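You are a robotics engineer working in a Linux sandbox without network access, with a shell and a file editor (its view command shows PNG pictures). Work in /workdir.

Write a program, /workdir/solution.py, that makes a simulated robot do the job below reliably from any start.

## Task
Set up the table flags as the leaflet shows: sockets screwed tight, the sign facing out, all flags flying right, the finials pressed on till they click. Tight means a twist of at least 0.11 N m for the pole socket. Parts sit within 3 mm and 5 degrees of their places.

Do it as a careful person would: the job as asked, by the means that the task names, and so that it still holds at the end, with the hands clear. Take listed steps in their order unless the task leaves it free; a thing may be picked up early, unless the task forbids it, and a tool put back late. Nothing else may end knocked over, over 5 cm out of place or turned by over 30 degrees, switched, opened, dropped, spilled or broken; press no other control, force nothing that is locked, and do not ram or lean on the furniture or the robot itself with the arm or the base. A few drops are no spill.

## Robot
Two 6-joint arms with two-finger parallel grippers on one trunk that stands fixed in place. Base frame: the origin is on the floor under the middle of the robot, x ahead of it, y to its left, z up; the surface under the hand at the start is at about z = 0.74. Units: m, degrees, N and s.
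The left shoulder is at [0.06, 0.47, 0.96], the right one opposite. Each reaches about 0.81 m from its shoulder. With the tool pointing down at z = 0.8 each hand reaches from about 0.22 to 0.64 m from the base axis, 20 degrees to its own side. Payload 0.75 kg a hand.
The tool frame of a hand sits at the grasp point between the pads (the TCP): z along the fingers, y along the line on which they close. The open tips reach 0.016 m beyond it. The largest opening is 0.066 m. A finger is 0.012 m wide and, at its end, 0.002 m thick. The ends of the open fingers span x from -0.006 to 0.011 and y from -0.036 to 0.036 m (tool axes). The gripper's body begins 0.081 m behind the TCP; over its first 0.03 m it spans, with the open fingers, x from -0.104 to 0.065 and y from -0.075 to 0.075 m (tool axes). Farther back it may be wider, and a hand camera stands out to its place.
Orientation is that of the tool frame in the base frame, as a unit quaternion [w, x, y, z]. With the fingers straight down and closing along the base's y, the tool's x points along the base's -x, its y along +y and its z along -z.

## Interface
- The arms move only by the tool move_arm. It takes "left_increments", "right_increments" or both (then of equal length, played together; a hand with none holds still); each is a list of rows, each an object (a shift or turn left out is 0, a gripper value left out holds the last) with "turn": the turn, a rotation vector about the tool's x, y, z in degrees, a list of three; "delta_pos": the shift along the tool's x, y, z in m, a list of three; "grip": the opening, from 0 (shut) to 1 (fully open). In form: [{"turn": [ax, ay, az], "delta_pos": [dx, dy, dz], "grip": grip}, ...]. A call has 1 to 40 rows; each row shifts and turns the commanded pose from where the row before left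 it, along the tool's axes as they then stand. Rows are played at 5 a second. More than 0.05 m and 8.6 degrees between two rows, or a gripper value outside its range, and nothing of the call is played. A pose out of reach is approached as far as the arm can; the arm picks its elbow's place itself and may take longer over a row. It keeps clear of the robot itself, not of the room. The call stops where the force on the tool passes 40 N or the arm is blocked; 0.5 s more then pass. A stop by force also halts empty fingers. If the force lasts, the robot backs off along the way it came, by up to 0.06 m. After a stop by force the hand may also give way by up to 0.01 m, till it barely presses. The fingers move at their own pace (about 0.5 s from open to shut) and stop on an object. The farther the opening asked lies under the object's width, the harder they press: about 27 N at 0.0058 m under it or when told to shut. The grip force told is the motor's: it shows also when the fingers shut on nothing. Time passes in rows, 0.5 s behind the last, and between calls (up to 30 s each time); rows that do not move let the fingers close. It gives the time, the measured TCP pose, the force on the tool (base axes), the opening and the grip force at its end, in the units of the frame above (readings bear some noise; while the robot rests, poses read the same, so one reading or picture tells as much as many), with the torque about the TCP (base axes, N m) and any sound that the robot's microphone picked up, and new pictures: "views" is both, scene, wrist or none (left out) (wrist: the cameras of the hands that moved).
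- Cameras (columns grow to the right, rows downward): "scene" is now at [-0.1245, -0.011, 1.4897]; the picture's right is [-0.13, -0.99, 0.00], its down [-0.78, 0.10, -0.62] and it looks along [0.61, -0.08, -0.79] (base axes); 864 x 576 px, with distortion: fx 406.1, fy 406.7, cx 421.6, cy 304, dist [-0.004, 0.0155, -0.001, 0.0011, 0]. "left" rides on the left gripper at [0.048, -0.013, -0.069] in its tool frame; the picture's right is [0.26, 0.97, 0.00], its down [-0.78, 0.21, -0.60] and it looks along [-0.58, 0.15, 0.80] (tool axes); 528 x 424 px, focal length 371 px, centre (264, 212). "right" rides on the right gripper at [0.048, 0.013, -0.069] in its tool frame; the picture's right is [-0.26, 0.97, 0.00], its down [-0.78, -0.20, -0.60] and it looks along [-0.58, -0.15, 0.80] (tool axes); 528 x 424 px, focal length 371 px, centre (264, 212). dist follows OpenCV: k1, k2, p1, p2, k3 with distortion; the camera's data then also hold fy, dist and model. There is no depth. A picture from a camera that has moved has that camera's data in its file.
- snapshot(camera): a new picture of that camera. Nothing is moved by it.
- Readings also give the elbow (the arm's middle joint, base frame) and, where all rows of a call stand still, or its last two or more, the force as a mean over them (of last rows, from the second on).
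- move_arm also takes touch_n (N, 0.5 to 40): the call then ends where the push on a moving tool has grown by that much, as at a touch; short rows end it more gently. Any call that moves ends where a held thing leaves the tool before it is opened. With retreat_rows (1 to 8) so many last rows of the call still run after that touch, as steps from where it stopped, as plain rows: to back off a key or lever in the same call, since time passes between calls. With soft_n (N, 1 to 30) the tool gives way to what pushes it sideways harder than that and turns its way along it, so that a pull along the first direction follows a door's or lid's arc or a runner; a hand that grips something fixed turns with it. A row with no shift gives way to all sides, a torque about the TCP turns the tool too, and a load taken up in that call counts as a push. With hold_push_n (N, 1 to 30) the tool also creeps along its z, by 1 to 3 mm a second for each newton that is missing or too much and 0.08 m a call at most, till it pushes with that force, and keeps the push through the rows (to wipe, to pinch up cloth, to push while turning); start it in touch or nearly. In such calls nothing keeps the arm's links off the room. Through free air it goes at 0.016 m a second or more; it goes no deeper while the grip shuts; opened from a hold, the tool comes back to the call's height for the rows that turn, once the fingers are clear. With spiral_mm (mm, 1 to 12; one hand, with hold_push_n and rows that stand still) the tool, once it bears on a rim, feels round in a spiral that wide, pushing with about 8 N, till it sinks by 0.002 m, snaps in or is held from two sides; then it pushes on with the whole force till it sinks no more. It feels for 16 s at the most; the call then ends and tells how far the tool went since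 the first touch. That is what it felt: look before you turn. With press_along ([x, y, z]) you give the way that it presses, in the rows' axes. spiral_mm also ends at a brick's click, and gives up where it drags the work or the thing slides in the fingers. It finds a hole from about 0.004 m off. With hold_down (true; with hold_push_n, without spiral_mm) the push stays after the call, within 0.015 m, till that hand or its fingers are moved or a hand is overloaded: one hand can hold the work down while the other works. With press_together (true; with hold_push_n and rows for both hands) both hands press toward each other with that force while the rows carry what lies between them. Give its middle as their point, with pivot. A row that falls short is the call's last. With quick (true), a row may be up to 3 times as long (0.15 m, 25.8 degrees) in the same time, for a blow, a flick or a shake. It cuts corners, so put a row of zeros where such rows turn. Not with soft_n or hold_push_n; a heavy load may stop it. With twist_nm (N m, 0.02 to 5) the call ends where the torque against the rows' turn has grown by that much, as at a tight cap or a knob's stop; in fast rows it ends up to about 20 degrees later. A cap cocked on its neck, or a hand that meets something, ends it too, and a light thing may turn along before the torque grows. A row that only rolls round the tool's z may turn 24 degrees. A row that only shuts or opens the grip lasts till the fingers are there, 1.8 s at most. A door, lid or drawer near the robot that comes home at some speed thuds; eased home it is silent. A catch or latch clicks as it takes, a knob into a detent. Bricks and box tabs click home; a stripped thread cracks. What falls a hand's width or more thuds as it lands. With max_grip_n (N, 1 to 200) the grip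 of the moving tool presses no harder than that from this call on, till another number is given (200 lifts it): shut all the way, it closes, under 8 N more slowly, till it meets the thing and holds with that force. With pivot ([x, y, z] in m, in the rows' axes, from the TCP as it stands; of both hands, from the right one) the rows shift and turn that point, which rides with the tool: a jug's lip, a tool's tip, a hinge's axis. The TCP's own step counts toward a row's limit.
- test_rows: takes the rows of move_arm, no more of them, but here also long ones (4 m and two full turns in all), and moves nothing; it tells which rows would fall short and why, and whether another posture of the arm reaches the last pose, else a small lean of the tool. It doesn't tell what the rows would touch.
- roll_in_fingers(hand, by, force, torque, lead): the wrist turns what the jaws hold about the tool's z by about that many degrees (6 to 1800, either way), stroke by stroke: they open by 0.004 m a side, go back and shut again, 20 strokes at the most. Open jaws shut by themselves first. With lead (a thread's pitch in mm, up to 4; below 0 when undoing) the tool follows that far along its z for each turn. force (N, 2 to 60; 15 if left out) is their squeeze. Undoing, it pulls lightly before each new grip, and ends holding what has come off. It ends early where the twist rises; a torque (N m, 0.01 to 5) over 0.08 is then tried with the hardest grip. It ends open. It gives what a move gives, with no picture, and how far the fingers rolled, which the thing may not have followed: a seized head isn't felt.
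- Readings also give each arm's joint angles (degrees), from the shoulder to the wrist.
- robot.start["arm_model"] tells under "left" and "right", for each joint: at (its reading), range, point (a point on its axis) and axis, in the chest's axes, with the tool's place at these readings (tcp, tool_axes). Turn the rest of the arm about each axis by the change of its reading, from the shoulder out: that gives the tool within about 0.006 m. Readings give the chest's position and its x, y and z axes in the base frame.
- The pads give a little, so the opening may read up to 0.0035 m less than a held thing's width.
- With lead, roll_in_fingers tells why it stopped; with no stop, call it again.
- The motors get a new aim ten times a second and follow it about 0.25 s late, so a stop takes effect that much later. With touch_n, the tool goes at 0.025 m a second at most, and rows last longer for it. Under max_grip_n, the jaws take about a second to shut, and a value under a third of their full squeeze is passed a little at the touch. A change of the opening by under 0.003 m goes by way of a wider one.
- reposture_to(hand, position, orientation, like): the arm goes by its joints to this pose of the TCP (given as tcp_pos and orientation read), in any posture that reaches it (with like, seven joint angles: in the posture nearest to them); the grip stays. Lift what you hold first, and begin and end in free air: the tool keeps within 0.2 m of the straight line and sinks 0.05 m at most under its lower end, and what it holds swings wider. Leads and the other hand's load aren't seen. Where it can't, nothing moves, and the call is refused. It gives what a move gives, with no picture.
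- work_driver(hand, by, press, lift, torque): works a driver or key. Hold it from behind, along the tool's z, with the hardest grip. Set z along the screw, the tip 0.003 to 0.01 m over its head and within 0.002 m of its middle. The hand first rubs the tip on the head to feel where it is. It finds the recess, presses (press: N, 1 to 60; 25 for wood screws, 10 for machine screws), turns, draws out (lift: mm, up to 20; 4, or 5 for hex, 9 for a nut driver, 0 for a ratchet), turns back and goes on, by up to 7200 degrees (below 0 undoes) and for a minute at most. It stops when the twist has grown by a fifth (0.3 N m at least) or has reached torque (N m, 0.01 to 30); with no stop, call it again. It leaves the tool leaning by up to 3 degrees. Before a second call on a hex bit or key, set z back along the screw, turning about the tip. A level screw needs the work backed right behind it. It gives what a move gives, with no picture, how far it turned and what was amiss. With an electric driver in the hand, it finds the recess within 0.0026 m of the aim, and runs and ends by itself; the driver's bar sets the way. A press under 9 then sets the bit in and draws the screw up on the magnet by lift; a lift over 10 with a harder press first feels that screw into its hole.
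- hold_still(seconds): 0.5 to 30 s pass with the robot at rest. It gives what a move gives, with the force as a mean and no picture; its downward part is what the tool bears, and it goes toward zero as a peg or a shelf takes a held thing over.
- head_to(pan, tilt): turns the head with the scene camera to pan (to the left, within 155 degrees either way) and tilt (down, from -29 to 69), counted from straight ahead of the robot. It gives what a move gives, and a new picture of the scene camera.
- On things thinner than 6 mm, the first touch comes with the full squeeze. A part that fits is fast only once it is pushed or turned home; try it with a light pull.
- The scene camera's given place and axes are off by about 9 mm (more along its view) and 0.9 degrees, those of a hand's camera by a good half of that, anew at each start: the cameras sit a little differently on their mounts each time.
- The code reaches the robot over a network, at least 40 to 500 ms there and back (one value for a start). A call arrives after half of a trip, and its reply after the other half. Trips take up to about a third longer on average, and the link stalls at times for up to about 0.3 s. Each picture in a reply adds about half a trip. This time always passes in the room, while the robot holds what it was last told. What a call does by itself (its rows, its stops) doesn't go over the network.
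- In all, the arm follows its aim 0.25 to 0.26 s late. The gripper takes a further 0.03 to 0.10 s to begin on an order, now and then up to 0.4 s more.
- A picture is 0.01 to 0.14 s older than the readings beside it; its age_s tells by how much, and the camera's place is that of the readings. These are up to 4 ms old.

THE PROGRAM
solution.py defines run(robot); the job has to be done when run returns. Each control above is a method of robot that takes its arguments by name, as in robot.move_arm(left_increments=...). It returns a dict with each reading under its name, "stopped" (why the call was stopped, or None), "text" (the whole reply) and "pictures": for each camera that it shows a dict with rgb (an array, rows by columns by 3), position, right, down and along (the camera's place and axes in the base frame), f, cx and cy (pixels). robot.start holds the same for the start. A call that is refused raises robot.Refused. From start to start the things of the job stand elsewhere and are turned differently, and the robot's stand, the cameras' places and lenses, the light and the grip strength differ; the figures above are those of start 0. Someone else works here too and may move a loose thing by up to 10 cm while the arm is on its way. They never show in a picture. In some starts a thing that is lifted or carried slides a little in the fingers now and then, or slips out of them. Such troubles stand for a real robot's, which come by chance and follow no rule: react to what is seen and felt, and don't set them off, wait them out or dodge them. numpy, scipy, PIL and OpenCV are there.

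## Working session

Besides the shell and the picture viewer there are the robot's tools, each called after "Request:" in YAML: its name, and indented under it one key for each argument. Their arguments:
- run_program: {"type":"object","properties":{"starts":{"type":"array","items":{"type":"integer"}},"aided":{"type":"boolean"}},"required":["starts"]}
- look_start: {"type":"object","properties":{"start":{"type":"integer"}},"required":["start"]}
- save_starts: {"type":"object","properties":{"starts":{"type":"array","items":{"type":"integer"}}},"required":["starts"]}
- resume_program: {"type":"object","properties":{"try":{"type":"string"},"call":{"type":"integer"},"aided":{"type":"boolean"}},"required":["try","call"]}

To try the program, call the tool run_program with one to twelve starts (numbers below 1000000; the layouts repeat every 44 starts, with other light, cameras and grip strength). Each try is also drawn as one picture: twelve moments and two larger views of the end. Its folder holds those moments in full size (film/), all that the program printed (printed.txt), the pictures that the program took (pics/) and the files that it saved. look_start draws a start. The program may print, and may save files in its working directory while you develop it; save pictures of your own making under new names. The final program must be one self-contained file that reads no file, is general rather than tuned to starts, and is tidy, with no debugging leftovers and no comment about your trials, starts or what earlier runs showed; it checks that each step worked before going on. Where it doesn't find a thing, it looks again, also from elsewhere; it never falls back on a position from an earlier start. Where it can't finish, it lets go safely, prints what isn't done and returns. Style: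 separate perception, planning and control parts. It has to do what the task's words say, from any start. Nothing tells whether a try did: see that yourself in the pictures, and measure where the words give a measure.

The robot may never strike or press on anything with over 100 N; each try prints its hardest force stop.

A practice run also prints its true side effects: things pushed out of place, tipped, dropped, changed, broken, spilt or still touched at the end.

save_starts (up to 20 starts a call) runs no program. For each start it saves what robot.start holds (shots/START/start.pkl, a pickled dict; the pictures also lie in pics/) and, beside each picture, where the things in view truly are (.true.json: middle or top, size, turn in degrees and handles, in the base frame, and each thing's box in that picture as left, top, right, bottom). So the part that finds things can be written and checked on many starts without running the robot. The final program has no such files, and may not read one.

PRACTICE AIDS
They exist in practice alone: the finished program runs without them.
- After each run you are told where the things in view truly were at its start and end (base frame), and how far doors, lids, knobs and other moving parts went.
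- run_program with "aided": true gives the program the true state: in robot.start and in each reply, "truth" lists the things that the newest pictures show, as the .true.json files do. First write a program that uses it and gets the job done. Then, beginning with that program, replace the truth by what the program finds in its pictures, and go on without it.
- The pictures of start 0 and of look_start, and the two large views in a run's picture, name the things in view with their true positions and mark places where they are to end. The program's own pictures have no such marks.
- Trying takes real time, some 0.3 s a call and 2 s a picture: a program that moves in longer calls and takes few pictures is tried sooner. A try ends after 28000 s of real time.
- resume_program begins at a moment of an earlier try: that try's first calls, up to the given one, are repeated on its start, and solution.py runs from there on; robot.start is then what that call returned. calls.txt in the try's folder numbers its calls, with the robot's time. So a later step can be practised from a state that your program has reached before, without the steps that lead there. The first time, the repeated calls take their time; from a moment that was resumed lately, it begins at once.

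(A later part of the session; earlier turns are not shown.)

```bash
cd /workdir && cat dev/p3_planning.py dev/p3z_grasps.py
```

```text
# ======================================================================================
# Planning
# ======================================================================================

JOINT_LOW = np.array([-170, -95, 20, -165, -100, -168]) * DEG
JOINT_HIGH = np.array([170, 67, 165, 165, 120, 168]) * DEG
JOINT_SAG = np.array([0, 1.08, 0.51, 0, 0.4, 0]) * DEG
JOINT_SLACK = np.array([0.21, 0, 0, 0.06, 0.06, 0.3]) * DEG
JOINT_LOADED_SLACK = np.array([0, 0.70, 0.39, 0, 0, 0]) * DEG
JOINT_STIFFNESS = np.array([50, 265, 227, 10, 37, 10.0])
ROBOT_DECK = np.array([(-1, -1, 0), (0.19, 1, 0.835)])
UPPER_ARM, FOREARM, HAND_LENGTH = np.array([0.0596, 0, 0.3]), 0.3, 0.1997


def grip_axes(heading, lean):
    """Tool axes for fingers that close level and lean from straight down toward the heading."""
    return turn_z(heading) @ turn_y(-lean) @ np.diag([-1.0, 1.0, -1.0])


class Linkage:
    """The nominal kinematics of one arm in the robot's base frame."""

    def __init__(self, side):
        self.sign = -1 if side == 'left' else 1
        self.shoulder = np.array([0.06, -0.47 * self.sign, 0.96])

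    def chain(self, q):
        """The tool's pose, a point on each joint's axis, and these axes."""
        waist = turn_z(self.sign * q[0])
        fore = waist @ turn_y(q[1] + q[2])
        rolled = fore @ turn_z(self.sign * q[3])
        tool = rolled @ turn_y(q[4]) @ turn_z(self.sign * q[5])
        elbow = self.shoulder + waist @ turn_y(q[1]) @ UPPER_ARM
        wrist = elbow + FOREARM * fore[:, 2]
        points = np.array([self.shoulder, self.shoulder, elbow, wrist, wrist, wrist])
        axes = np.array([self.sign * UP, waist[:, 1], waist[:, 1], self.sign * fore[:, 2], rolled[:, 1],
                         self.sign * tool[:, 2]])
        return pose(wrist + HAND_LENGTH * tool[:, 2], tool), points, axes

    def tool(self, q):
        return self.chain(q)[0]

    def jacobian(self, q, point=(0, 0, 0)):
        """The shift of a point on the tool and the tool's turn, in base axes, for each joint's turn."""
        tool, points, axes = self.chain(q)
        return np.r_[np.cross(axes, carry(tool, point) - points).T, axes.T]

    def levers(self, q):
        """Roughly, how hard the arm's weight turns each joint."""
        tool, points, axes = self.chain(q)
        middle = points[3] + 0.1 * tool[:3, 2]
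        return np.cross(middle - points, -UP)[:, None].dot(axes.T)[np.arange(6), 0, np.arange(6)] / [1, .5, .3, .1, .1, 1]

    def joints(self, tool):
        """Joint angles for a tool pose, or None where the wrist is out of reach."""
        wrist = tool[:3, 3] - HAND_LENGTH * tool[:3, 2] - self.shoulder
        upper, crook = np.linalg.norm(UPPER_ARM), np.arctan2(UPPER_ARM[0], UPPER_ARM[2])
        cosine = (wrist @ wrist - upper ** 2 - FOREARM ** 2) / (2 * upper * FOREARM)
        if abs(cosine) > 1:
            return None
        bend, waist = np.arccos(cosine), np.arctan2(wrist[1], wrist[0])
        rise = (np.arctan2(np.hypot(wrist[0], wrist[1]), wrist[2])
                - np.arctan2(FOREARM * np.sin(bend), upper + FOREARM * cosine))
        rest = (turn_z(waist) @ turn_y(rise + bend)).T @ tool[:3, :3]
        return np.array([self.sign * waist, rise - crook, bend + crook, self.sign * np.arctan2(rest[1, 2], rest[0, 2]),
                         np.arccos(np.clip(rest[2, 2], -1, 1)), self.sign * np.arctan2(rest[2, 1], -rest[2, 0])])


class Calibration:
    """Learns from the hand's pictures where the tool truly is for given joint readings.

    A Kalman filter over the base's place, the joints' zeros, their sag and play, and a
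    remainder that holds only near the posture of the last picture.
    """
    BASE, ZERO, SAG, PLAY, REST = (slice(k, k + 6) for k in range(0, 30, 6))
    REST_SPREAD = spread(1.0, 0.35)
    PICTURE_SPREAD = spread(0.35, 0.15)

    def __init__(self, linkage, base):
        self.linkage, self.base = linkage, base
        self.state = np.zeros(30)
        deviations = np.r_[[0.010] * 3, [0.006, 0.006, 0.012], np.array([1.2, 1.2, 1.5, 2.5, 2.5, 2.5]) * DEG,
                           np.array([0, 0.5, 0.5, 0.5, 0.5, 0]) * DEG, np.array([0.1, 0.1, 0.1, 0.3, 0.3, 0.3]) * DEG]
        self.covariance = np.diag(np.r_[deviations ** 2, np.diag(self.REST_SPREAD)])
        self.anchor = np.zeros(6)

    def _nearness(self, q):
        return np.exp(-0.5 * np.sum(((q - self.anchor) / ([0.3] * 3 + [0.7] * 3)) ** 2))

    def _bend(self, state, q, drift):
        return state[self.ZERO] + state[self.SAG] * self.linkage.levers(q) + state[self.PLAY] * drift

    def true_tool(self, q, drift, state=None):
        state = self.state if state is None else state
        return (from_twist(state[self.BASE]) @ self.base @ self.linkage.tool(q + self._bend(state, q, drift))
                @ from_twist(state[self.REST] * self._nearness(q)))

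    def joints(self, tool, drift=0.0):
        """The joint readings at which the tool truly has this pose, or None."""
        goal = inverse(from_twist(self.state[self.BASE]) @ self.base) @ tool
        q = self.linkage.joints(goal)
        for _ in range(2):
            if q is None:
                return None
            true = self.linkage.joints(goal @ from_twist(-self.state[self.REST] * self._nearness(q)))
            q = None if true is None else true - self._bend(self.state, q, drift)
        return q

    def predict(self, q, drift):
        """Moves the remainder to this posture; gives the tool's pose and its covariance."""
        fade = np.ones(30)
        fade[self.REST] = self._nearness(q)
        self.state *= fade
        self.covariance *= np.outer(fade, fade)
        self.covariance[self.REST, self.REST] += (1 - fade[-1] ** 2) * self.REST_SPREAD
        self.anchor = q
        tool = self.true_tool(q, drift)
        self.effect = np.array([to_twist(inverse(tool) @ self.true_tool(q, drift, self.state + 1e-5 * axis))
                                for axis in np.eye(30)]).T / 1e-5
        return tool, self.effect @ self.covariance @ self.effect.T + self.PICTURE_SPREAD

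    def loosen(self):
        """Allows for the plinth having crept, since all places are reckoned from it."""
        self.covariance[self.BASE, self.BASE] += spread(np.array([2.0, 2.0, 0]), np.array([0, 0, 0.5]))

    def correct(self, error, before, after):
        """Takes in that a picture moved the predicted pose by error and shrank its covariance."""
        gain = self.covariance @ self.effect.T @ np.linalg.inv(before)
        self.state += gain @ error
        self.covariance -= gain @ (before - after) @ gain.T


def between(start, goal, count):
    """Poses on the straight way from start to goal, without the start."""
    swing = Rotation.from_matrix(goal[:3, :3] @ start[:3, :3].T).as_rotvec()
    return [pose(start[:3, 3] + share * (goal[:3, 3] - start[:3, 3]), turn(share * swing) @ start[:3, :3])
            for share in np.arange(1, count + 1) / count]


def gap(a, b):
    """Distance and angle between two poses."""
    twist = to_twist(inverse(a) @ b)
    return np.linalg.norm(twist[:3]), np.linalg.norm(twist[3:])


def hand_beads(opening):
    finger = FINGER_BEADS + [0, opening / 2, 0, 0]
    return np.r_[finger, finger * [1, -1, 1, 1], BODY_BEADS]


def strain(q):
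    """Grows near the arm's full stretch, the wrist's dead point and the joints' ends."""
    beyond = np.array([(55 * DEG - q[2]) / 20, (30 * DEG - q[4]) / 15, (q[4] - 95 * DEG) / 20, (abs(q[3]) - 90 * DEG) / 50,
                       (abs(q[5]) - 120 * DEG) / 35, (q[2] - 145 * DEG) / 15]) / DEG
    return np.sum(np.maximum(beyond, 0) ** 2) + 0.05 * (q[3] ** 2 + q[5] ** 2)


def crowding(clearance):
    return np.inf if clearance < 0.001 else 3 * max(0, 1 - clearance / 0.012) ** 2


class Space:
    """Tells which postures and ways are free for one arm, with its hand and load as given."""

    def __init__(self, calibration, moving, obstacles):
        self.calibration, self.moving, self.obstacles = calibration, moving, obstacles
        self.boxes = np.r_[FURNITURE, [ROBOT_DECK + calibration.base[:3, 3]]]

    def posture(self, tool):
        """Joint readings for a tool pose, or None if it is out of range or near the wrist's dead point."""
        q = self.calibration.joints(tool)
        if q is None or (q < JOINT_LOW).any() or (q > JOINT_HIGH).any() or q[4] < 10 * DEG:
            return None
        return q

    def spheres(self, q):
        tool = self.calibration.true_tool(q, 0.0)
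        nominal, joints, _ = self.calibration.linkage.chain(q)
        elbow, wrist = carry(tool @ inverse(nominal), joints[2:4])
        return np.r_[carry_beads(tool, self.moving), np.c_[np.linspace(wrist, elbow, 7), np.full(7, 0.035)]]

    def clearance(self, q):
        spheres = self.spheres(q)
        centres, radii = spheres[:, :3], spheres[:, 3:]
        beyond = np.maximum(self.boxes[:, 0] - centres[:, None], centres[:, None] - self.boxes[:, 1])
        to_boxes = np.linalg.norm(np.maximum(beyond, 0), axis=-1) + np.minimum(beyond.max(-1), 0)
        to_beads = cdist(centres, self.obstacles[:, :3]) - self.obstacles[:, 3]
        return min((to_boxes - radii).min(), (to_beads - radii).min())

    def easiest(self, choices, dislike=lambda run: 0.0, keep=0.0):
        """Of several runs of tool poses, the one with the most ease and room beyond keep: (cost, run)."""
        rated = []
        for run in choices:
            postures = list(takewhile(lambda q: q is not None, map(self.posture, run)))
            if len(postures) == len(run):
                rated.append((max(map(strain, postures)) + dislike(run), postures, run))
        best = np.inf, None
        for cost, postures, run in sorted(rated, key=lambda entry: entry[0]):
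            if cost < best[0]:
                cost += crowding(min(map(self.clearance, postures)) - keep)
                best = min(best, (cost, run), key=lambda entry: entry[0])
        return best

    def steps(self, start, goal, length, angle):
        """Evenly spaced postures from start to goal, without the start."""
        linkage = self.calibration.linkage
        sweep = [linkage.tool(q) for q in np.linspace(start, goal, 7)]
        shift, swing = 6 * np.max([gap(a, b) for a, b in zip(sweep, sweep[1:])], axis=0)
        count = int(max(shift / length, swing / angle, np.abs(goal - start).max() / (1.5 * angle))) + 1
        return list(np.linspace(start, goal, count + 1)[1:])

    def route(self, start, goal, margin=0.02):
        """Postures to pass on the way from start to goal, the goal included, or None."""
        ends = [(self.calibration.true_tool(q, 0.0), self.clearance(q)) for q in (start, goal)]
        known = {}

        def free(a, b):
            key = (a.tobytes(), b.tobytes())
            if key not in known:
                known[key] = all(self.clearance(q) > needed(q) for q in self.steps(a, b, 0.012, 5 * DEG))
            return known[key]

        def needed(q):
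            place = self.calibration.true_tool(q, 0.0)[:3, 3]
            return min([margin] + [0.7 * room - 0.001 + 0.1 * np.linalg.norm(place - tool[:3, 3]) for tool, room in ends])

        def lifted(tool):
            back = unit((carry(self.calibration.base, self.calibration.linkage.shoulder) - tool[:3, 3]) * [1, 1, 0])
            offsets = [rise * UP + pull * back for rise in (0, 0.05, 0.1, 0.17, 0.25) for pull in (0, 0.07, 0.15)]
            postures = [self.posture(shifted(tool, offset)) for offset in offsets[1:]]
            return [[]] + [[q] for q in postures if q is not None]

        ways = [[start] + a + b + [goal] for a in lifted(ends[0][0]) for b in lifted(ends[1][0])]
        for way in sorted(ways, key=lambda way: len(way) * 0.1 + np.abs(np.diff(way, axis=0))[:, :3].sum()):
            if all(free(a, b) for a, b in zip(way, way[1:])):
                return way[1:]
        return None


ROUND = ('socket', 'finial', 'pole')
PAD = np.array([0.003, 0.0, 0.006])
STAND_OFF = 0.045
OPENING = {'socket': 0.040, 'finial': 0.036, 'pole': 0.030, 'flag': 0.034, 'sign': 0.024}


@dataclass(eq=False)
class Grasp:
    """A way to hold a part: the part's pose in the tool's frame, and how much it is disliked."""
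    in_hand: np.ndarray
    cost: float


def grasp(height, lean, cost=0.0, heading=0, aside=0, short=0):
    """The pads meet at this height on the part, or short of it; in mm and degrees, and in the part's axes."""
    axes = grip_axes(heading * DEG, lean * DEG)
    spot = np.array([0, aside, height]) - turn_z(heading * DEG)[:, 0] * short
    return Grasp(inverse(pose(spot * MM - axes @ PAD, axes)), cost)


FITTING_GRASPS = {
    'socket': [grasp(29, lean, (lean / 50) ** 2) for lean in (0, 10, 20, 30, 40, 50, 60, 70)],
    'finial': [grasp(20.4, lean, ((lean - 35) / 40) ** 2) for lean in (10, 20, 30, 40, 50, 60, 70, 80, 90)],
    'pole': [grasp(52, lean, ((lean - 50) / 30) ** 2) for lean in (50, 60, 70)],
    'flag': ([grasp(height, lean, ((lean - 50) / 40) ** 2 + (off / 45) ** 4, -90 + off, short=abs(off) / 13)
              for height, lean in ((30, 40), (30, 50), (35, 60), (45, 70)) for off in (-30, -15, 0, 15, 30, 40)]
             + [grasp(60, lean, 0.5 + (off / 15) ** 2, 90 + off) for lean in (10, 20, 30) for off in (-10, 0)]),
    'sign': [grasp(24, lean, (lean / 50) ** 2 + (aside / 50) ** 2, 90 * side, -aside * side)
             for lean in (0, 15, 30, 45) for side in (1, -1) for aside in (0, 20, 40)],
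}
PASSING_GRASPS = dict(FITTING_GRASPS,
                      pole=[grasp(height, lean, ((lean - 50) / 40) ** 2) for height in (130, 155) for lean in (30, 45, 60, 75, 90)],
                      flag=[grasp(58, lean, 0.0, 90, -80) for lean in (0, 15, 30, 45)])


def tool_poses(kind, where, in_hand):
    """The tool's poses, with the fingers closing level, that hold a part at this pose."""
    spins = np.arange(0, 360, 10) * DEG if kind in ROUND else [0.0]
    tools = [where @ pose(rotation=turn_z(angle)) @ inverse(in_hand) for angle in spins]
    return [tool for tool in tools if abs(tool[2, 1]) < 0.09]


def backed(tool, distance=STAND_OFF):
    return tool @ pose([0, 0, -distance])


def visit(space, kind, where, rise, in_hand):
    """The easiest way to take or leave a part that goes up by rise: (cost, tool pose, raised tool pose).

    A flag turns on its pole, so high up it may fly another way.
    """
    def raised(tool, swing):
        return shifted(where, rise * UP) @ pose(rotation=turn_z(swing * DEG)) @ inverse(where) @ tool

    swings = range(-45, 46, 15) if kind == 'flag' and rise > HEIGHT[kind] else [0]
    runs = ([tool, backed(tool), raised(tool, swing)] for tool in tool_poses(kind, where, in_hand) for swing in swings)
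    cost, run = space.easiest(runs, dislike=lambda run: gap(run[0], run[2])[1])
    return (cost, run[0], run[2]) if run else (cost, None, None)


def viewpoint(space, mount, spot, across=None):
    """A tool pose whose camera has a clear sight of a spot, if possible at right angles to across."""
    def aimed(heading, lean, distance):
        axes = grip_axes(heading * DEG, lean * DEG)
        ray = axes @ mount[:3, :3] @ unit([0, -0.12, 1])
        return [pose(spot - distance * ray - axes @ mount[:3, 3], axes)]

    def dislike(run):
        line = carry(run[0], mount[:3, 3]) - spot
        distance, ray = np.linalg.norm(line), unit(line)
        sight = spot + np.arange(0.03, distance, 0.008)[:, None] * ray
        blocked = (cdist(sight, space.obstacles[:, :3]) - space.obstacles[:, 3]).min() < 0.005
        skew = 0.0 if across is None else ray @ unit(across * [1, 1, 0])
        return 5 * blocked + 6 * skew ** 2 + 4 * (ray[2] - 0.3) ** 2 + ((distance - 0.13) / 0.12) ** 2

    choices = (aimed(*entry) for entry in product(range(-100, 101, 10), (10, 25, 40, 55), (0.14, 0.18, 0.23, 0.29)))
    run = space.easiest(choices, dislike, keep=0.012)[1]
    return run and run[0]


LIFT = 0.035
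SET_DOWN = ('socket', 'finial')


@dataclass
class Carry:
    """How a part gets to its place: the hand that takes it, and where it passes it on, if it must."""
    cost: float = np.inf
    hand: object = None
    hold: Grasp = None
    station: np.ndarray = None
    tool: np.ndarray = None


def stations(part, base, parts):
    """Poses between the two arms at which a part can change hands: on the board, or in the air."""
    middle = base[1, 3]
    if part.kind not in SET_DOWN:
        return [pose([base[0, 3] + x, middle + y, z], turn_z(yaw * DEG)) for x, y, z in
                product((0.24, 0.30), (-0.06, 0, 0.06), (0.86,)) for yaw in ((0,) if part.kind in ROUND else (-20, 0, 20))]
    spots = [np.array([x, middle + y, BOARD_Z]) for x, y in product((-0.125, -0.085, -0.045), (-0.1, -0.05, 0, 0.05, 0.1))]
    others = np.concatenate([FIXED_BEADS] + [carry_beads(other.pose, BEADS[other.kind]) for other in parts if other is not part])
    return [pose(spot) for spot in spots if cdist([spot], others[:, :3]).min() > 0.045]


def grasp_costs(space, kind, grasps, where, rise):
    """The cost of each grasp that can take or leave a part at this pose."""
    costs = {hold: visit(space, kind, where, rise, hold.in_hand)[0] for hold in grasps}
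    return {hold: cost for hold, cost in costs.items() if np.isfinite(cost)}


def best_grasp(space, kind, costs, where, rise):
    """Of grasps with their costs so far, the best that also serves at this pose: (cost, grasp, tool pose)."""
    best = np.inf, None, None
    for hold in sorted(costs, key=lambda hold: costs[hold] + hold.cost):
        if costs[hold] + hold.cost < best[0]:
            cost, tool, _ = visit(space, kind, where, rise, hold.in_hand)
            best = min(best, (costs[hold] + hold.cost + cost, hold, tool), key=lambda entry: entry[0])
    return best


def plan_carry(hands, part, seat, rise):
    """The easiest way to bring a part to a seat that it goes down into from rise above."""
    kind, best = part.kind, Carry()
    spaces = {hand: hand.space(OPENING[kind], ignore=[part, hand.other]) for hand in hands}
    fits = {hand: grasp_costs(spaces[hand], kind, FITTING_GRASPS[kind], seat, rise) for hand in hands}
    for hand in hands:
        cost, hold, _ = best_grasp(spaces[hand], kind, fits[hand], part.pose, LIFT)
        best = min(best, Carry(cost, hand, hold), key=lambda way: way.cost)
    passing = 2.0
    for taker in hands:
        giver, lift = taker.other, LIFT if kind in SET_DOWN else 0.0
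        if not fits[taker] or best.cost < passing + min(cost + hold.cost for hold, cost in fits[taker].items()):
            continue
        picks = grasp_costs(spaces[giver], kind, PASSING_GRASPS[kind], part.pose, LIFT)
        for station in stations(part, giver.calibration.base, giver.parts):
            first, hold, tool = best_grasp(spaces[giver], kind, picks, station, lift)
            if first + passing < best.cost:
                there = [] if kind in SET_DOWN else [giver.spheres(tool), giver.spheres(backed(tool))]
                space = taker.space(OPENING[kind], ignore=[part, giver], also=there)
                second = best_grasp(space, kind, fits[taker], station, lift)[0]
                best = min(best, Carry(first + passing + second, giver, hold, station, tool), key=lambda way: way.cost)
    return best
```

```bash
cd /workdir && cat dev/p4_control.py dev/p5_skills.py
```

```text
# ======================================================================================
# Control
# ======================================================================================

class Setback(Exception):
    """A step did not work out; the job may try it again."""


class Servo:
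    """Moves one soft arm by joint angles, allowing for the weight and friction that hold each joint back."""

    def __init__(self, robot, side):
        self.robot, self.side, self.linkage = robot, side, Linkage(side)
        self.read(robot.start)
        self.command, self.command_known = self.q, False
        self.drift, self.trim = np.zeros(6), np.zeros((2, 6))

    def read(self, reply):
        self.reply = reply
        w, x, y, z = reply[self.side + '_orientation']
        self.told = pose(reply[self.side + '_tcp_pos'], Rotation.from_quat([x, y, z, w]).as_matrix())
        angles = np.delete(reply[self.side + '_joint angles'], 2) * DEG
        miss = self.told[:3, 3] - self.linkage.tool(angles)[:3, 3]
        self.q = angles + np.linalg.lstsq(self.linkage.jacobian(angles)[:3], miss, rcond=0.05)[0]
        self.opening = reply[self.side + '_opening']
        self.force = np.array(reply[self.side + '_ft_force'])

    def lead(self, q, way):
        """How far each joint's aim must lie from its reading for it to turn this way, or to rest."""
        levers = self.linkage.levers(q)
        slack = JOINT_SLACK + JOINT_LOADED_SLACK * np.abs(levers)
        return -JOINT_SAG * levers + way * slack + np.select([way < 0, way > 0], self.trim, self.trim.mean(0))

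    def rows_to(self, aims):
        """The rows that take the command through these joint aims."""
        rows, last = [], self.linkage.tool(self.command)
        for aim in map(self.linkage.tool, aims):
            shift, swing = gap(last, aim)
            for now in between(last, aim, int(max(shift / 0.048, swing / (8.4 * DEG))) + 1):
                step = to_twist(inverse(last) @ now)
                rows.append({'delta_pos': step[:3].tolist(), 'turn': (step[3:] / DEG).tolist()})
                last = now
        return rows

    def take_in(self, reply):
        before = self.q
        self.read(reply)
        self.drift = np.clip(self.drift + (self.q - before) / (0.4 * DEG), -1, 1)

    def play(self, aims=(), opening=None, **options):
        """Sets the opening, if one is given, then goes through the aims. False if the robot stopped it."""
        rows = [] if opening is None else [{'grip': float(np.clip(opening / FULL_OPENING, 0, 1))}]
        rows = rows + self.rows_to(aims) or [{}]
        self.command = aims[-1] if len(aims) else self.command
        for first in range(0, len(rows), 40):
            self.take_in(self.robot.move_arm(**{self.side + '_increments': rows[first:first + 40]}, **options))
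            if 'now the measured one' in self.reply['text']:
                self.command, self.command_known = self.q, False
            if self.reply['stopped']:
                return False
        return True

    def anchor(self):
        """Rows count from the commanded pose, which is not told; this sets it anew where the arm is."""
        aim = self.q + self.lead(self.q, np.zeros(6))
        tool = self.linkage.tool(aim)
        try:
            self.take_in(self.robot.reposture_to(
                hand=self.side, position=tool[:3, 3].tolist(), like=np.insert(aim / DEG, 2, 0).tolist(),
                orientation=np.roll(Rotation.from_matrix(tool[:3, :3]).as_quat(), 1).tolist()))
            self.command, self.command_known = aim, True
        except self.robot.Refused:
            pass

    def follow(self, path, bend=0.0, free=True, exact=False, **options):
        """Goes through joint readings. bend is what a push takes; in free air the friction is learned.

        The motors ignore the last millimetre of a move; an exact one ends in a small roll that wakes them.
        """
        aims, last, way = [], self.q, np.zeros(6)
        for q in path:
            way = np.where(np.abs(q - last) > 0.01 * DEG, np.sign(q - last), way)
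            aims.append(q + self.lead(q, way) + bend)
            last = q
        if exact:
            aims.insert(-1, aims[-1] + np.array([0, 0, 0, 0, 0, -1.2 * DEG * (way[5] or 1)]))
        if not self.play(aims, **options):
            return False
        if free:
            short = np.clip(last - self.q, -0.3 * DEG, 0.3 * DEG) * (way != 0)
            self.trim = np.clip(0.97 * self.trim + short * np.where([way < 0, way > 0], 0.3, 0.15), -0.6 * DEG, 0.6 * DEG)
        return True


class Hand(Servo):
    """One arm with its gripper and camera. It takes and gives true poses."""

    def __init__(self, robot, side, base, parts):
        super().__init__(robot, side)
        self.calibration, self.parts = Calibration(self.linkage, base), parts
        self.mount = inverse(self.told) @ View(robot.start['pictures'][side]).told
        self.other, self.load, self.in_hand = None, None, None

    @property
    def tool(self):
        return self.calibration.true_tool(self.q, self.drift)

    @property
    def held(self):
        return self.tool @ self.in_hand

    def take_in(self, reply):
        super().take_in(reply)
        if self.load:
            self.load.pose = self.held

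    def spheres(self, tool=None):
        """The room that this arm takes, now or with the tool at a given pose."""
        q = self.q if tool is None else self.calibration.joints(tool)
        return Space(self.calibration, hand_beads(self.opening), None).spheres(q)

    def space(self, opening=None, ignore=(), loaded=False, also=()):
        """The free space for this hand, bare or with its load."""
        moving = hand_beads(self.opening if opening is None else opening)
        if loaded and self.load:
            moving = np.r_[moving, carry_beads(self.in_hand, BEADS[self.load.kind])]
        obstacles = [carry_beads(part.pose, BEADS[part.kind]) for part in self.parts
                     if part is not self.load and part not in ignore]
        if self.other not in ignore:
            obstacles.append(self.other.spheres())
        return Space(self.calibration, moving, np.concatenate([FIXED_BEADS, *obstacles, *also]))

    # ---- moving ----

    def postures(self, tools):
        """Joint readings for a run of tool poses."""
        path, drift, last = [], self.drift, self.q
        for tool in tools:
            q = self.calibration.joints(tool, drift)
            if q is None or np.abs(q - last).max() > 40 * DEG:
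                raise Setback(f'the {self.side} arm cannot follow a straight way')
            drift = np.clip(drift + (q - last) / (0.4 * DEG), -1, 1)
            path.append(q)
            last = q
        return path

    def slide(self, goal, step=0.012, **options):
        """Moves the tool on a straight line."""
        shift, swing = gap(self.tool, goal)
        count = int(max(shift / step, swing / (6 * DEG))) + 1
        return self.follow(self.postures(between(self.tool, goal, count)), **options)

    def nudge(self, goal, point, push=0.0, exact=True, **options):
        """One small move that puts a point of the tool over its place, and may push it down.

        The big joints stick and land coarsely, so small errors are left to the wrist.
        """
        tool, effect = self.tool, self.linkage.jacobian(self.q, point)
        error = np.r_[carry(goal, point) - carry(tool, point), to_twist(goal @ inverse(tool))[3:]]
        care = 1 / np.array([0.25 * MM, 0.25 * MM, 1.5 * MM, 0.7 * DEG, 0.7 * DEG, 0.7 * DEG])
        used = np.ones(6, bool)
        for _ in range(2):
            rows = effect * used * care[:, None]
            step = np.linalg.solve(rows.T @ rows + np.eye(6) / (4 * DEG) ** 2, rows.T @ (error * care))
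            used = np.abs(step) >= np.array([0.15, 0.18, 0.22, 0, 0, 0]) * DEG
        count = int(np.linalg.norm(error[:3]) / 0.004) + 1
        path = list(np.linspace(self.q, self.q + step, count + 1)[1:])
        return self.follow(path, bend=-push * effect[2] / JOINT_STIFFNESS, exact=exact, **options)

    def settle(self, goal, point=PAD, tolerance=0.001, rounds=4):
        """Corrects the tool's pose till a point that rides with it is over its place."""
        for _ in range(rounds):
            miss = carry(goal, point) - carry(self.tool, point)
            if np.hypot(*miss[:2]) < tolerance and abs(miss[2]) < 0.002 and gap(self.tool, goal)[1] < 1.5 * DEG:
                return
            self.nudge(goal, point)

    def travel(self, goal, opening=None):
        """Goes round whatever is in the way to a pose in free air."""
        if not self.command_known:
            self.anchor()
        space = self.space(max(self.opening, opening or 0), loaded=True)
        target = space.posture(goal)
        way = None if target is None else space.route(self.q, target) or space.route(self.q, target, margin=0.006)
        if way is None:
            raise Setback(f'the {self.side} hand has no free way')
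        for q in way:
            if not self.follow(space.steps(self.q, q, 0.03, 7.5 * DEG), opening=opening):
                raise Setback(f'the {self.side} hand was stopped on its way: {self.reply["stopped"]}')
            opening = None

    def grip(self, opening, force=200):
        self.play(opening=opening, max_grip_n=force)

    # ---- looking ----

    def finger_solids(self):
        return fingers(self.opening) + fingers(self.opening, KNUCKLE)

    def picture(self):
        """A picture from the hand at rest, with the fingers of both hands as its covers."""
        self.play(views='wrist')
        view = View(self.reply['pictures'][self.side])
        view.pose = self.tool @ self.mount
        view.covers = ([solid.at(inverse(self.mount)) for solid in self.finger_solids()]
                       + [solid.at(inverse(view.pose) @ self.other.tool) for solid in self.other.finger_solids()])
        return view

    def find_mount(self):
        """Measures the camera's place on the hand from the fingers in its pictures."""
        sights = []
        for opening in (0.046, FULL_OPENING):
            self.grip(opening)
            view = self.picture()
            view.covers = []
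            sights.insert(0, Sight(view, [[finger] for finger in fingers(self.opening)], inverse(self.mount)))
        fit = fit_pose(sights, np.eye(4), seen_from(self.mount, spread(np.array([3.5, 3.5, 6]), 0.35)), tries=6)
        if fit.support > 0.45:
            self.mount = inverse(fit.pose) @ self.mount
        return fit

    def landmarks(self, with_board):
        groups = [PLINTH, SLOT_RIM] + [part.solids() for part in self.parts if part.fitted and part.kind == 'socket']
        groups += [[STUD[0].at(pose(stud))] for stud in STUDS
                   if not any(np.linalg.norm(part.foot - stud) < 0.03 for part in self.parts)]
        return groups + ([BOARD] + [[solid] for solid in WOODWORK] if with_board else [])

    def look(self, with_board=False):
        """Takes a picture, and measures in it how the load sits and where the hand is by the plinth."""
        view = self.picture()
        if self.load:
            doubt = seen_from(inverse(self.in_hand) @ pose(PAD), spread(np.array([2, 0.8, 2]), np.array([1.5, 3, 1.5])))
            view.load_fit = fit_pose([Sight(view, [SHAPES[self.load.kind]], inverse(self.mount))], self.in_hand, doubt)
            if view.load_fit.good:
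                self.in_hand = view.load_fit.pose
            view.covers += [solid.at(inverse(self.mount) @ self.in_hand) for solid in SHAPES[self.load.kind]]
        tool, view.doubt = self.calibration.predict(self.q, self.drift)
        view.fit = fit_pose([Sight(view, self.landmarks(with_board), inverse(self.mount))], inverse(tool),
                            seen_from(tool, view.doubt))
        if view.fit.support > 0.45 and view.fit.points > 40:
            before, view.doubt = view.doubt, seen_from(inverse(tool), view.fit.covariance)
            self.calibration.correct(to_twist(inverse(tool) @ inverse(view.fit.pose)), before, view.doubt)
        view.pose = self.tool @ self.mount
        if self.load:
            self.load.pose = self.held
        return view

    def find(self, view, kind, guess, doubt):
        """Fits a part near a guessed pose in one of this hand's pictures."""
        doubt = doubt + seen_from(inverse(guess) @ self.tool, view.doubt)
        return fit_pose([Sight(view, [SHAPES[kind]], inverse(view.pose))], guess, doubt)


WIDTH = {'socket': 0.0184, 'finial': 0.0166, 'pole': 0.008, 'flag': 0.014, 'sign': 0.004}


def take(hand, part, hold, giver=None):
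    """Grips a part as planned, and lifts it or has the giver let go of it."""
    space = hand.space(OPENING[part.kind], ignore=[part])
    tool = visit(space, part.kind, part.pose, 0.0 if giver else LIFT, hold.in_hand)[1]
    if tool is None:
        raise Setback(f'the {hand.side} hand cannot reach the {part.kind}')
    on_part, where = inverse(part.pose) @ tool, part.pose
    middle = pose(carry(on_part, PAD))
    doubt = spread(3.5, 2.0) if giver else spread(np.array([4, 4, 1]), np.array([0.3, 0.3, 2]))
    hand.travel(backed(tool), OPENING[part.kind])
    for distance, share in ((0.018, 1.0), (0.0, 0.1)):
        fit = hand.find(hand.look(), part.kind, where, seen_from(middle, doubt * share))
        if not fit.good:
            raise Setback(f'the {part.kind} is not where it was')
        where = fit.pose
        hand.slide(backed(where @ on_part, distance))
    hand.settle(where @ on_part)
    hand.grip(0)
    log('    opening', mm(hand.opening))
    hand.load, hand.in_hand = part, inverse(hand.tool) @ where
    if giver:
        let_go(giver)
    else:
        hand.slide(shifted(where @ on_part, LIFT * UP), step=0.006)
    hand.look()


def let_go(hand):
    """Opens the fingers and draws them back."""
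    part, hand.load = hand.load, None
    hand.grip(OPENING[part.kind])
    hand.slide(backed(hand.tool))


def aligned(hand, where):
    """The tool's pose that has the load at this pose; all but the sign keep their own heading."""
    held = hand.held
    if hand.load.kind != 'sign':
        where = pose(where[:3, 3], turn_between(held[:3, 2], where[:3, 2]) @ held[:3, :3])
    return where @ inverse(hand.in_hand)


def mouth_of(kind, where):
    return pose(carry(where, [0, 0, HEIGHT[kind]]), turn_between(UP, where[:3, 2]))


BEARER_DOUBT = {'socket': spread(np.array([1.5, 1.5, 0.5]), 0.5), 'pole': spread(np.array([1.5, 1.5, 0.7]), 0.9),
                'mast': spread(np.array([2, 2, 0.7]), np.array([1, 1, 2.5]))}


class Aim:
    """Where a hand must take its load's foot to meet the top of a bearer, as pictures of both have shown it."""

    def __init__(self, hand, bearer):
        self.hand, self.bearer = hand, bearer
        self.pose, self.doubt = mouth_of(bearer.kind, bearer.pose), spread(2.5, 0.8)

    def refresh(self, load, bearer):
        """Takes in the fits of the load and of the bearer, both from one picture."""
        believed = self.hand.held
        seen = self.pose @ inverse(mouth_of(self.bearer.kind, bearer.pose)) @ load.pose
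        frame = inverse(pose(load.pose[:3, 3]))
        noise = (seen_from(frame @ load.pose, load.covariance) + seen_from(frame @ bearer.pose, bearer.covariance)
                 + spread(0.15, 0.3))
        error = np.r_[believed[:3, 3] - seen[:3, 3], np.cross(seen[:3, 2], believed[:3, 2])]
        self.doubt += spread(0.5, 0.2)
        gain = self.doubt @ np.linalg.inv(self.doubt + noise)
        step = gain @ error
        self.pose = pose(self.pose[:3, 3] + step[:3], turn(step[3:] * [1, 1, 0]) @ self.pose[:3, :3])
        self.doubt -= gain @ self.doubt
        return step

    def by_holder(self):
        view = self.hand.look()
        fit = self.hand.find(view, self.bearer.kind, self.bearer.pose, BEARER_DOUBT[self.bearer.kind])
        if fit.good and view.load_fit.good:
            return self.refresh(replace(view.load_fit, pose=self.hand.held), fit)

    def by_watcher(self):
        watcher, load = self.hand.other, self.hand.load
        view = watcher.look()
        covers = view.covers
        view.covers = covers + [solid.at(inverse(view.pose)) for solid in load.solids()]
        fit = watcher.find(view, self.bearer.kind, self.bearer.pose, BEARER_DOUBT[self.bearer.kind])
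        if not fit.good:
            return None
        view.covers = covers
        guess = mouth_of(self.bearer.kind, fit.pose) @ inverse(self.pose) @ self.hand.held
        held = watcher.find(view, load.kind, guess, spread(2.0, 1.0))
        if held.good:
            return self.refresh(held, fit)


def sink(hand, mouth, depth, force):
    """Lowers the load into a mouth till it stops under a push of force. Gives how deep it went."""
    foot, push = hand.in_hand[:3, 3], 0.0
    level = aligned(hand, mouth)
    for _ in range(40):
        reached = mouth[2, 3] - hand.held[2, 3]
        stride = 0.004 if reached < 0.005 else max(0.004, min(0.025, depth - reached - 0.002))
        hand.nudge(shifted(level, -(reached + stride) * mouth[:3, 2]), foot, push, free=reached + stride < -0.002)
        gained = mouth[2, 3] - hand.held[2, 3] - reached
        log('      sink', push, mm(hand.held[:3, 3] - mouth[:3, 3]), hand.force)
        if gained < 0.001 and push >= force or reached + gained > depth + 0.006:
            break
        push = min(push + force / 2, force) if gained < 0.001 else max(push - force / 2, 0) if gained > 0.003 else push
    reached = mouth[2, 3] - hand.held[2, 3]
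    hand.follow([hand.q], free=False)
    return reached
```

```bash
cd /workdir && cat dev/devtools.py dev/xbase.py dev/x4.py dev/x8.py dev/x9.py build.sh off.py last.sh mont.py
```

```text
# ---------------- development only ----------------
import os, pickle, time
np.set_printoptions(precision=4, suppress=True, linewidth=200)
_LOGF = None
def log(*a):
    global _LOGF
    if _LOGF is None: _LOGF = open('dev.txt', 'w')
    print(*a, file=_LOGF, flush=True)
def mm(v): return (np.asarray(v) * 1000).round(1)
def dg(v): return (np.asarray(v) / DEG).round(1)
_N = [0]
_TIMES = open('times.txt', 'w')
def show(view, items=(), name=''):
    im = cv2.resize(view.rgb, None, fx=2, fy=2, interpolation=cv2.INTER_CUBIC)
    for groups, M, col in items:
        for g in groups:
            for _, pts, _ in view.outline(g, M, 4):
                for u in view.pixels(pts): cv2.circle(im, (int(u[0] * 2 + 1), int(u[1] * 2 + 1)), 1, col, -1)
    _N[0] += 1
    os.makedirs('dbg', exist_ok=True)
    if view.size[0] < 600: im = im[::-1, ::-1].copy()
    cv2.putText(im, f'{_N[0]} {name}', (10, 30), 0, 1, (255, 255, 0), 2)
    cv2.imwrite(f'dbg/{_N[0]:03d}_{name}.jpg', im[..., ::-1], [cv2.IMWRITE_JPEG_QUALITY, 88])
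def extra(r):
    return ' | '.join(l for l in r['text'].split('\n') if l and not l.startswith(('time_s', 'left_', 'right_', 'chest', 'head pan', 'left joints allow', 'right joints allow', 'pictures')))
class Spy:
    def __init__(self, robot): self._r = robot; self.calls = 0; self.last = robot.start; self.B = None
    def __getattr__(self, n):
        f = getattr(self._r, n)
        if not callable(f) or isinstance(f, type): return f
        def g(**k):
            t0 = time.time(); r = f(**k); self.calls += 1; print(self.calls, n, '%.2f' % (time.time() - t0), '%.1f' % (r.get('time_s', 0) - self.last.get('time_s', 0)), len(r.get('pictures') or {}), '%.1f' % time.process_time(), file=_TIMES, flush=True); self.last = r if 'time_s' in r else self.last
            if 'truth' in r and r.get('pictures'): self.truth = r['truth']
            e = extra(r)
            if e: log(f'   [call {self.calls} t={r.get("time_s")}] {e[:300]}')
            return r
        return g
NAMES = {'pole socket': 'socket', 'ball finial': 'finial', 'flag pole': 'pole', 'welcome sign': 'sign', 'teal flag': 'flag', 'orange flag': 'flag', 'purple flag': 'flag'}
def truth_near(spy, kind, p):
    c = [t for t in getattr(spy, 'truth', []) if NAMES.get(t['name']) == kind]
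    if not c: return None
    t = min(c, key=lambda t: np.linalg.norm(np.array(t['centre']) - spy.B - p))
    return "%s %d %d" % (mm(np.array(t["centre"]) - spy.B).astype(int), t["yaw"], t["tilt"])
def checkpoint(name, robot, *things):
    hands = [t for t in things if isinstance(t, Hand)]
    keep = [(h.robot, h.reply) for h in hands]
    for h in hands: h.robot = h.reply = None
    import copyreg, io
    class P(pickle.Pickler):
        def persistent_id(self, o): return o.__name__ if isinstance(o, type) and o.__name__ in globals() and o.__module__ == Hand.__module__ else None
    with open(f'ck_{name}.pkl', 'wb') as f: P(f).dump((robot.calls, robot.B, things))
    for h, k in zip(hands, keep): h.robot, h.reply = k
    log('CHECKPOINT', name, 'call', robot.calls)
def restore(path, robot):
    class U(pickle.Unpickler):
        def persistent_load(self, n): return globals()[n]
    calls, B, things = U(open('/workdir/runs/' + path, 'rb')).load()
    robot = Spy(robot); robot.calls = calls; robot.B = B
    for h in things:
        if isinstance(h, Hand): h.robot = robot; h.read(robot.start)
    return (robot,) + tuple(things)
SAVE = True
_look = Hand.look
def look(h, with_board=False):
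    t0 = h.tool; v = _look(h, with_board); e = to_twist(inverse(t0) @ h.tool)
    s = f'{h.side[0]} look {_N[0] + 1} c{h.robot.calls} sup {v.fit.support:.2f}/{v.fit.points} inn {mm(e[:3])} {dg(np.linalg.norm(e[3:]))}'
    items = [(h.landmarks(with_board), inverse(v.pose), (255, 0, 0))]
    cov = v.covers
    if h.load:
        f = v.load_fit; c = centre(h.load)
        s += f' held {f.support:.2f}/{f.points} pad {mm(carry(inverse(h.in_hand), PAD))} c {mm(c)} tilt {dg(angle_between(h.load.axis, UP))} T {truth_near(h.robot, h.load.kind, c)}'
        v.covers = cov[:8]
        items.append(([SHAPES[h.load.kind]], inverse(h.mount) @ h.in_hand, (0, 255, 0)))
    log(s); show(v, items, h.load.kind if h.load else ''); v.covers = cov; v.items = items
    return v
Hand.look = look
_find = Hand.find
def find(h, v, kind, guess, doubt):
    f = _find(h, v, kind, guess, doubt); p = Part(kind, f.pose); c = centre(p)
    log(f'    find {kind} {f.support:.2f}/{f.points} moved {mm(f.pose[:3, 3] - guess[:3, 3])} c {mm(c)} tilt {dg(angle_between(p.axis, UP))} T {truth_near(h.robot, kind.replace("mast", "flag"), c)}')
    if SAVE: pickle.dump(dict(rgb=v.rgb, focal=v.focal, centre=v.centre, pose=v.pose, covers=[c.points for c in v.covers], kind=kind, fit=f.pose), open(f'dbg/{_N[0]:03d}_{kind}.pkl', 'wb'))
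    _N[0] -= 1; cov = v.covers; v.covers = cov[:8]
    v.items = v.items + [([SHAPES[kind]], inverse(v.pose) @ f.pose, (0, 255, 255))]
    show(v, v.items, h.load.kind if h.load else ''); v.covers = cov
    return f
Hand.find = find
def centre(p): return carry(p.pose, [0, -0.0525 if p.kind in ('flag', 'mast') else 0, HEIGHT[p.kind.replace('mast', 'flag')] / 2])
def setup(robot):
    robot = Spy(robot)
    T = robot.start['truth']
    B = robot.B = np.array([t for t in T if t['name'] == 'flag board'][0]['centre']) * [1, 1, 0]
    parts = []
    for t in T:
        k = NAMES.get(t['name'])
        if k:
            p = np.array(t['centre']) - B; p[2] = t['foot_top_z'][0]
            if k == 'flag': p[1] = -0.265
            parts.append(Part(k, pose(p), t['name'].split()[0]))
    L, R = (Hand(robot, s, pose(-B), parts) for s in ('left', 'right'))
    L.other, R.other = R, L
    for h in (L, R):
        h.home = pose(np.array([0.30, -0.40 * h.linkage.sign, 1.08]) - B, grip_axes(h.linkage.sign * 0.3, 0))
        h.travel(h.home)
        f = h.find_mount(); log(h.side, 'mount', f.support)
    for h in (L, R):
        S = STUDS[0 if h is L else 2]
        for lean, d, dh in ((15, .13, 0), (30, .08, .5 * h.linkage.sign)):
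            sp = h.space()
            c, run = sp.easiest([pose(S + [-back, -h.linkage.sign * back, d], grip_axes(heading(h, S) + dh, lean * DEG))] for back in (0.03, 0.06, 0.1))
            h.travel(run[0]); h.look(True)
        h.travel(h.home)
    return robot, parts, L, R
def heading(h, p):
    d = p - carry(h.calibration.base, h.linkage.shoulder); return np.arctan2(d[1], d[0])
def refind(h, part):
    h.load = None; h.grip(0.04); h.slide(backed(h.tool)); h.travel(h.home); h.robot.snapshot(camera='scene')
    c = [np.array(t['centre']) - h.robot.B for t in h.robot.truth if NAMES.get(t['name']) == part.kind]
    c = max(c, key=lambda c: min(np.linalg.norm((c - centre(p))[:2]) for p in h.parts)); log('MOVED to', c)
    part.pose = pose([c[0], c[1], c[2] - HEIGHT[part.kind] / 2])
def xtake(h, part, hold, rise, giver=None):
    for k in range(3):
        try: return take(h, part, hold, rise, giver)
        except Setback as e:
            log('SETBACK', e)
            if part.kind not in ('socket', 'finial') or k == 2: raise
            refind(h, part)
def about(centre, angle): return pose(centre) @ pose(rotation=turn_z(angle)) @ pose(-np.asarray(centre))
def hover(h, where, rise, ignore=()):
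    _, tool, raised = visit(h.space(OPENING[h.load.kind], ignore=ignore), h.load.kind, where, rise, h.in_hand)
    h.travel(raised); return tool
def line_up(h, where, rounds=3):
    for k in range(rounds):
        h.look(); goal = aligned(h, where)
        miss = where[:3, 3] - h.load.foot
        log('    miss', mm(miss), dg(gap(goal, h.tool)[1]))
        if np.linalg.norm(miss * [1, 1, .3]) < 0.0008 and gap(goal, h.tool)[1] < 1.5 * DEG: break
        h.settle(goal, h.in_hand[:3, 3], 0.0006, 5)
def fetch(hands, part, seat, rise):
    c = plan_carry(hands, part, seat, rise); h = c.hand
    log('plan', part.kind, c.cost, h.side, c.station is not None and mm(c.station[:3, 3]))
    h.other.travel(h.other.home)
    take(h, part, c.hold)
    if c.station is None: return h
    w = h.other
    if part.kind in SET_DOWN:
        hover(h, c.station, 0.015); h.look(); log('    down', mm(sink(h, c.station, 0.0, 2))); h.look(); let_go(h)
        return fetch(hands, part, seat, rise)
    hover(h, c.station, 0.0, ignore=[w]); h.look()
    fits = grasp_costs(w.space(OPENING[part.kind], ignore=[part, h]), part.kind, FITTING_GRASPS[part.kind], seat, rise)
    cost, hold, _ = best_grasp(w.space(OPENING[part.kind], ignore=[part], also=[h.spheres(backed(h.tool))]), part.kind, fits, part.pose, 0.0)
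    log('  taker', cost, FITTING_GRASPS[part.kind].index(hold))
    take(w, part, hold, giver=h); h.travel(h.home)
    return w
def mate(h, target, seat, force, gap_=0.004):
    w = h.other; depth = target.top[2] - seat[2, 3]
    seated = hover(h, seat, depth + 0.012, ignore=[w])
    aim = Aim(h, target)
    s = aim.by_holder(); log('    holder step', None if s is None else (mm(s[:3]), dg(s[3:])))
    vp = viewpoint(w.space(FULL_OPENING, also=[h.spheres(seated)]), w.mount, target.top, h.tool[:3, 2])
    w.travel(vp, FULL_OPENING)
    for k in range(4):
        n = h.robot.calls
        h.settle(aligned(h, shifted(aim.pose, (gap_ if k else 0.008) * UP)), h.in_hand[:3, 3], 0.0006, 6)
        log('    settled', h.robot.calls - n, mm(h.held[:3, 3] - aim.pose[:3, 3]))
        if k == 0: s = aim.by_holder(); log('    holder step', None if s is None else (mm(s[:3]), dg(s[3:])))
        s = aim.by_watcher(); log('    watcher step', None if s is None else (mm(s[:3]), dg(s[3:])), 'sd', mm(np.sqrt(np.diag(aim.doubt))[:3]))
        if k and np.hypot(*(h.held - aim.pose)[:2, 3]) < 0.0007: break
    d = sink(h, aim.pose, depth, force); log('    depth', mm(d))
    v = w.look(); w.find(v, h.load.kind, h.held, spread(2, 1))
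    return d, aim
def strokes(h, part):
    sp = h.space(0.028, ignore=[part]); best = None
    for lean in (0, 10, 20, 30, 40, 50):
        g = grasp(28, lean); hd0 = heading(h, part.foot) / DEG
        ok = []
        for d in range(-80, 81, 5):
            t = pose(part.foot, turn_z((hd0 + d) * DEG)) @ inverse(g.in_hand)
            ok.append(sp.easiest([[t]])[0] < 2.5)
        a = b = 16
        if not ok[16]: continue
        while a > 0 and ok[a - 1]: a -= 1
        while b < 32 and ok[b + 1]: b += 1
        log('   lean', lean, (a - 16) * 5, (b - 16) * 5)
        if best is None or b - a > best[0] + 1: best = (b - a, g, hd0, (a - 16) * 5, (b - 16) * 5)
    return best[1:]
def screw(h, part, S):
    part.pose = pose(S + 0.003 * UP)
    g, hd0, lo, hi = strokes(h, part)
    at = lambda d: pose(part.foot, turn_z((hd0 + d) * DEG)) @ inverse(g.in_hand)
    def ang():
        y = h.tool[:3, 1]; return (np.arctan2(-y[0], y[1]) / DEG - hd0 + 180) % 360 - 180
    def sweep(b, step, **o):
        a = ang(); return h.follow(h.postures([at(x) for x in np.linspace(a, b, int(abs(b - a) / step) + 2)[1:]]), **o)
    h.grip(0.030); h.slide(at(ang())); sweep(0, 7); h.look()
    total = 0; seated = 0
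    for k in range(30):
        a, b, step, tw = (hi, lo, 6, 0.08) if not seated else (15, -15, 2, 0.11)
        h.grip(0.028); sweep(a, 7.5); h.settle(at(a), PAD, tolerance=0.0012, rounds=3)
        h.grip(0)
        ok = sweep(b, step, twist_nm=tw, views='wrist')
        total += a - ang()
        pl = [t for t in h.robot.truth if t['name'] == 'flag plinth']
        log('stroke', k, ok, 'total %.0f' % total, mm((at(ang()) - h.tool)[:3, 3]), h.reply[h.side + '_ft_torque'][2], truth_near(h.robot, 'socket', S), pl and (mm(pl[0]['centre'] - h.robot.B)[:2], pl[0]['yaw']))
        part.pose = pose(S + max(0.003 - total / 360000, 0) * UP)
        if total > 1040 or (not ok and total > 900) or seated: seated += 1
        if seated > 4: break
    h.grip(0.035); h.slide(backed(h.tool)); part.fitted = True; h.look()
def run(robot):
    robot, parts, L, R = setup(robot)
    checkpoint('setup', robot, parts, L, R)
    for S in STUDS[:2]:
        part = min([p for p in parts if p.kind == 'socket' and not p.fitted], key=lambda p: p.foot[1])
        h, g = choose([L], part, 0.03, pose(S + 0.003 * UP), 0.025)
        xtake(h, part, g, 0.03)
        hover(h, pose(S + 0.003 * UP), 0.025)
        goal = line_up(h, pose(S + 0.014 * UP))
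        h.slide(shifted(goal, -0.014 * UP), step=0.003); h.look(); log('on stud', mm(part.foot - S))
        h.load = None
        checkpoint('on%d' % (S[1] * 1000), robot, parts, L, R)
        screw(h, part, S)
        checkpoint('tight%d' % (S[1] * 1000), robot, parts, L, R)
def run(robot):
    robot, parts, L, R = restore('020_start6/ck_poles.pkl', robot)
    for h in (L, R): h.__dict__.pop('lead', 0); h.command_known = False; h.trim = np.zeros((2, 6)); h.anchor()
    for S, colour in ((STUDS[1], 'orange'), (STUDS[0], 'teal')):
        flag = [p for p in parts if p.colour == colour][0]
        pole = min([p for p in parts if p.kind == 'pole'], key=lambda p: np.linalg.norm(p.foot - S)); pole.pose = pose(S + 0.015 * UP)
        seat = pose(S + 0.111 * UP)
        h = fetch([L, R], flag, seat, 0.096)
        checkpoint('held_' + colour, robot, parts, L, R)
        d, aim = mate(h, pole, seat, 3)
        if d < 0.07: return
        h.slide(pose(h.held[:3, 3]) @ inverse(h.in_hand), free=False); h.look()
        let_go(h); w = h.other; w.find(w.look(), 'flag', flag.pose, spread(2, 2)); h.find(h.look(), 'flag', flag.pose, spread(2, 2))
        flag.fitted = True; flag.pose = seat
        w.travel(w.home); h.travel(h.home)
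        checkpoint('flag_' + colour, robot, parts, L, R)
def press(h, mouth, forces):
    foot = h.in_hand[:3, 3]; level = h.tool
    for f in forces:
        goal = shifted(level, (h.tool[2, 3] - level[2, 3] - 0.001) * UP)
        h.nudge(goal, foot, f, free=False, views='wrist')
        log('      press', f, mm(h.held[:3, 3] - mouth[:3, 3]), h.force, truth_near(h.robot, h.load.kind, h.load.foot))
        if 'click' in h.reply['text']: break
    h.follow([h.q], free=False)
def run(robot):
    robot, parts, L, R = restore('024_start6/ck_flag_teal.pkl', robot)
    for S, colour in ((STUDS[1], 'orange'), (STUDS[0], 'teal')):
        flag = [p for p in parts if p.colour == colour][0]
        mast = Part('mast', pose(S + 0.015 * UP) @ pose(rotation=turn([2 * DEG, 0, 0])) @ pose(COLLAR * UP))
        fin = min([p for p in parts if p.kind == 'finial' and not p.fitted], key=lambda p: p.foot[1])
        seat = pose(mast.top - 0.010 * UP)
        h = fetch([L, R], fin, seat, 0.022)
        checkpoint('fin_' + colour, robot, parts, L, R)
        d, aim = mate(h, mast, seat, 3)
        press(h, aim.pose, [5, 7, 9, 12, 15, 18, 22, 26])
        h.look()
        let_go(h); w = h.other; v = w.look(); w.find(v, 'finial', fin.pose, spread(3, 2)); w.find(v, 'mast', mast.pose, spread(2, 2))
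        fin.fitted = True
        w.travel(w.home); h.travel(h.home)
        checkpoint('finial_' + colour, robot, parts, L, R)
    sign = [p for p in parts if p.kind == 'sign'][0]
    h = R; g = FITTING_GRASPS['sign'][7]
    global LIFT; LIFT = 0.0
    take(h, sign, g)
    press(h, pose(SLOT), [2, 4, 7, 10, 14, 18]); h.look(); let_go(h); h.find(h.look(), 'sign', sign.pose, spread(2, 2))
#!/bin/bash
# build.sh [devtail...]: joins the parts into solution.py
cd /workdir; cat $(LC_ALL=C ls dev/p[0-8]*.py) > lib.py
if [ -n "$1" ]; then cat lib.py dev/devtools.py "$@" > solution.py; else cp lib.py solution.py; fi
python3 -c "import ast;ast.parse(open('solution.py').read())"
from lib import *
import pickle, json
np.set_printoptions(precision=3, suppress=True, linewidth=200)
NAMES = {'pole socket': 'socket', 'ball finial': 'finial', 'flag pole': 'pole', 'welcome sign': 'sign', 'teal flag': 'flag', 'orange flag': 'flag', 'purple flag': 'flag'}
class FR: pass
def load(n):
    r = FR(); r.start = pickle.load(open(f'/workdir/shots/{n}/start.pkl','rb'))
    T = json.load(open(f'/workdir/shots/{n}/pics/000_scene.true.json'))['things']
    B = np.array([t for t in T if t['name'] == 'flag board'][0]['centre']) * [1, 1, 0]
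    parts = []
    for t in T:
        k = NAMES.get(t['name'])
        if k:
            p = np.array(t['centre']) - B; p[2] = t['foot_top_z'][0]
            if k == 'flag': p[1] = -0.265
            parts.append(Part(k, pose(p), t['name'].split()[0]))
    L, R = (Hand(r, s, pose(-B), parts) for s in ('left', 'right'))
    L.other, R.other = R, L
    return r, B, parts, L, R, T
def heading(h, p):
    d = p - carry(h.calibration.base, h.linkage.shoulder); return np.arctan2(d[1], d[0])
#!/bin/bash
ls -d /workdir/runs/* | sort | tail -n ${1:-1} | head -1
import sys
from PIL import Image
def mont(files,out,cols=2,scale=1.0,rot=False):
    ims=[Image.open(f).convert('RGB') if isinstance(f,str) else f for f in files]
    if rot: ims=[i.rotate(180) for i in ims]
    ims=[i.resize((int(i.width*scale),int(i.height*scale)),Image.LANCZOS) for i in ims]
    w=max(i.width for i in ims);h=max(i.height for i in ims)
    M=Image.new('RGB',(w*cols,h*((len(ims)+cols-1)//cols)))
    for k,i in enumerate(ims): M.paste(i,(k%cols*w,k//cols*h))
    M.save(out)
if __name__=='__main__':
    mont(sys.argv[5:],sys.argv[1],int(sys.argv[2]),float(sys.argv[3]),sys.argv[4]=='1')
```

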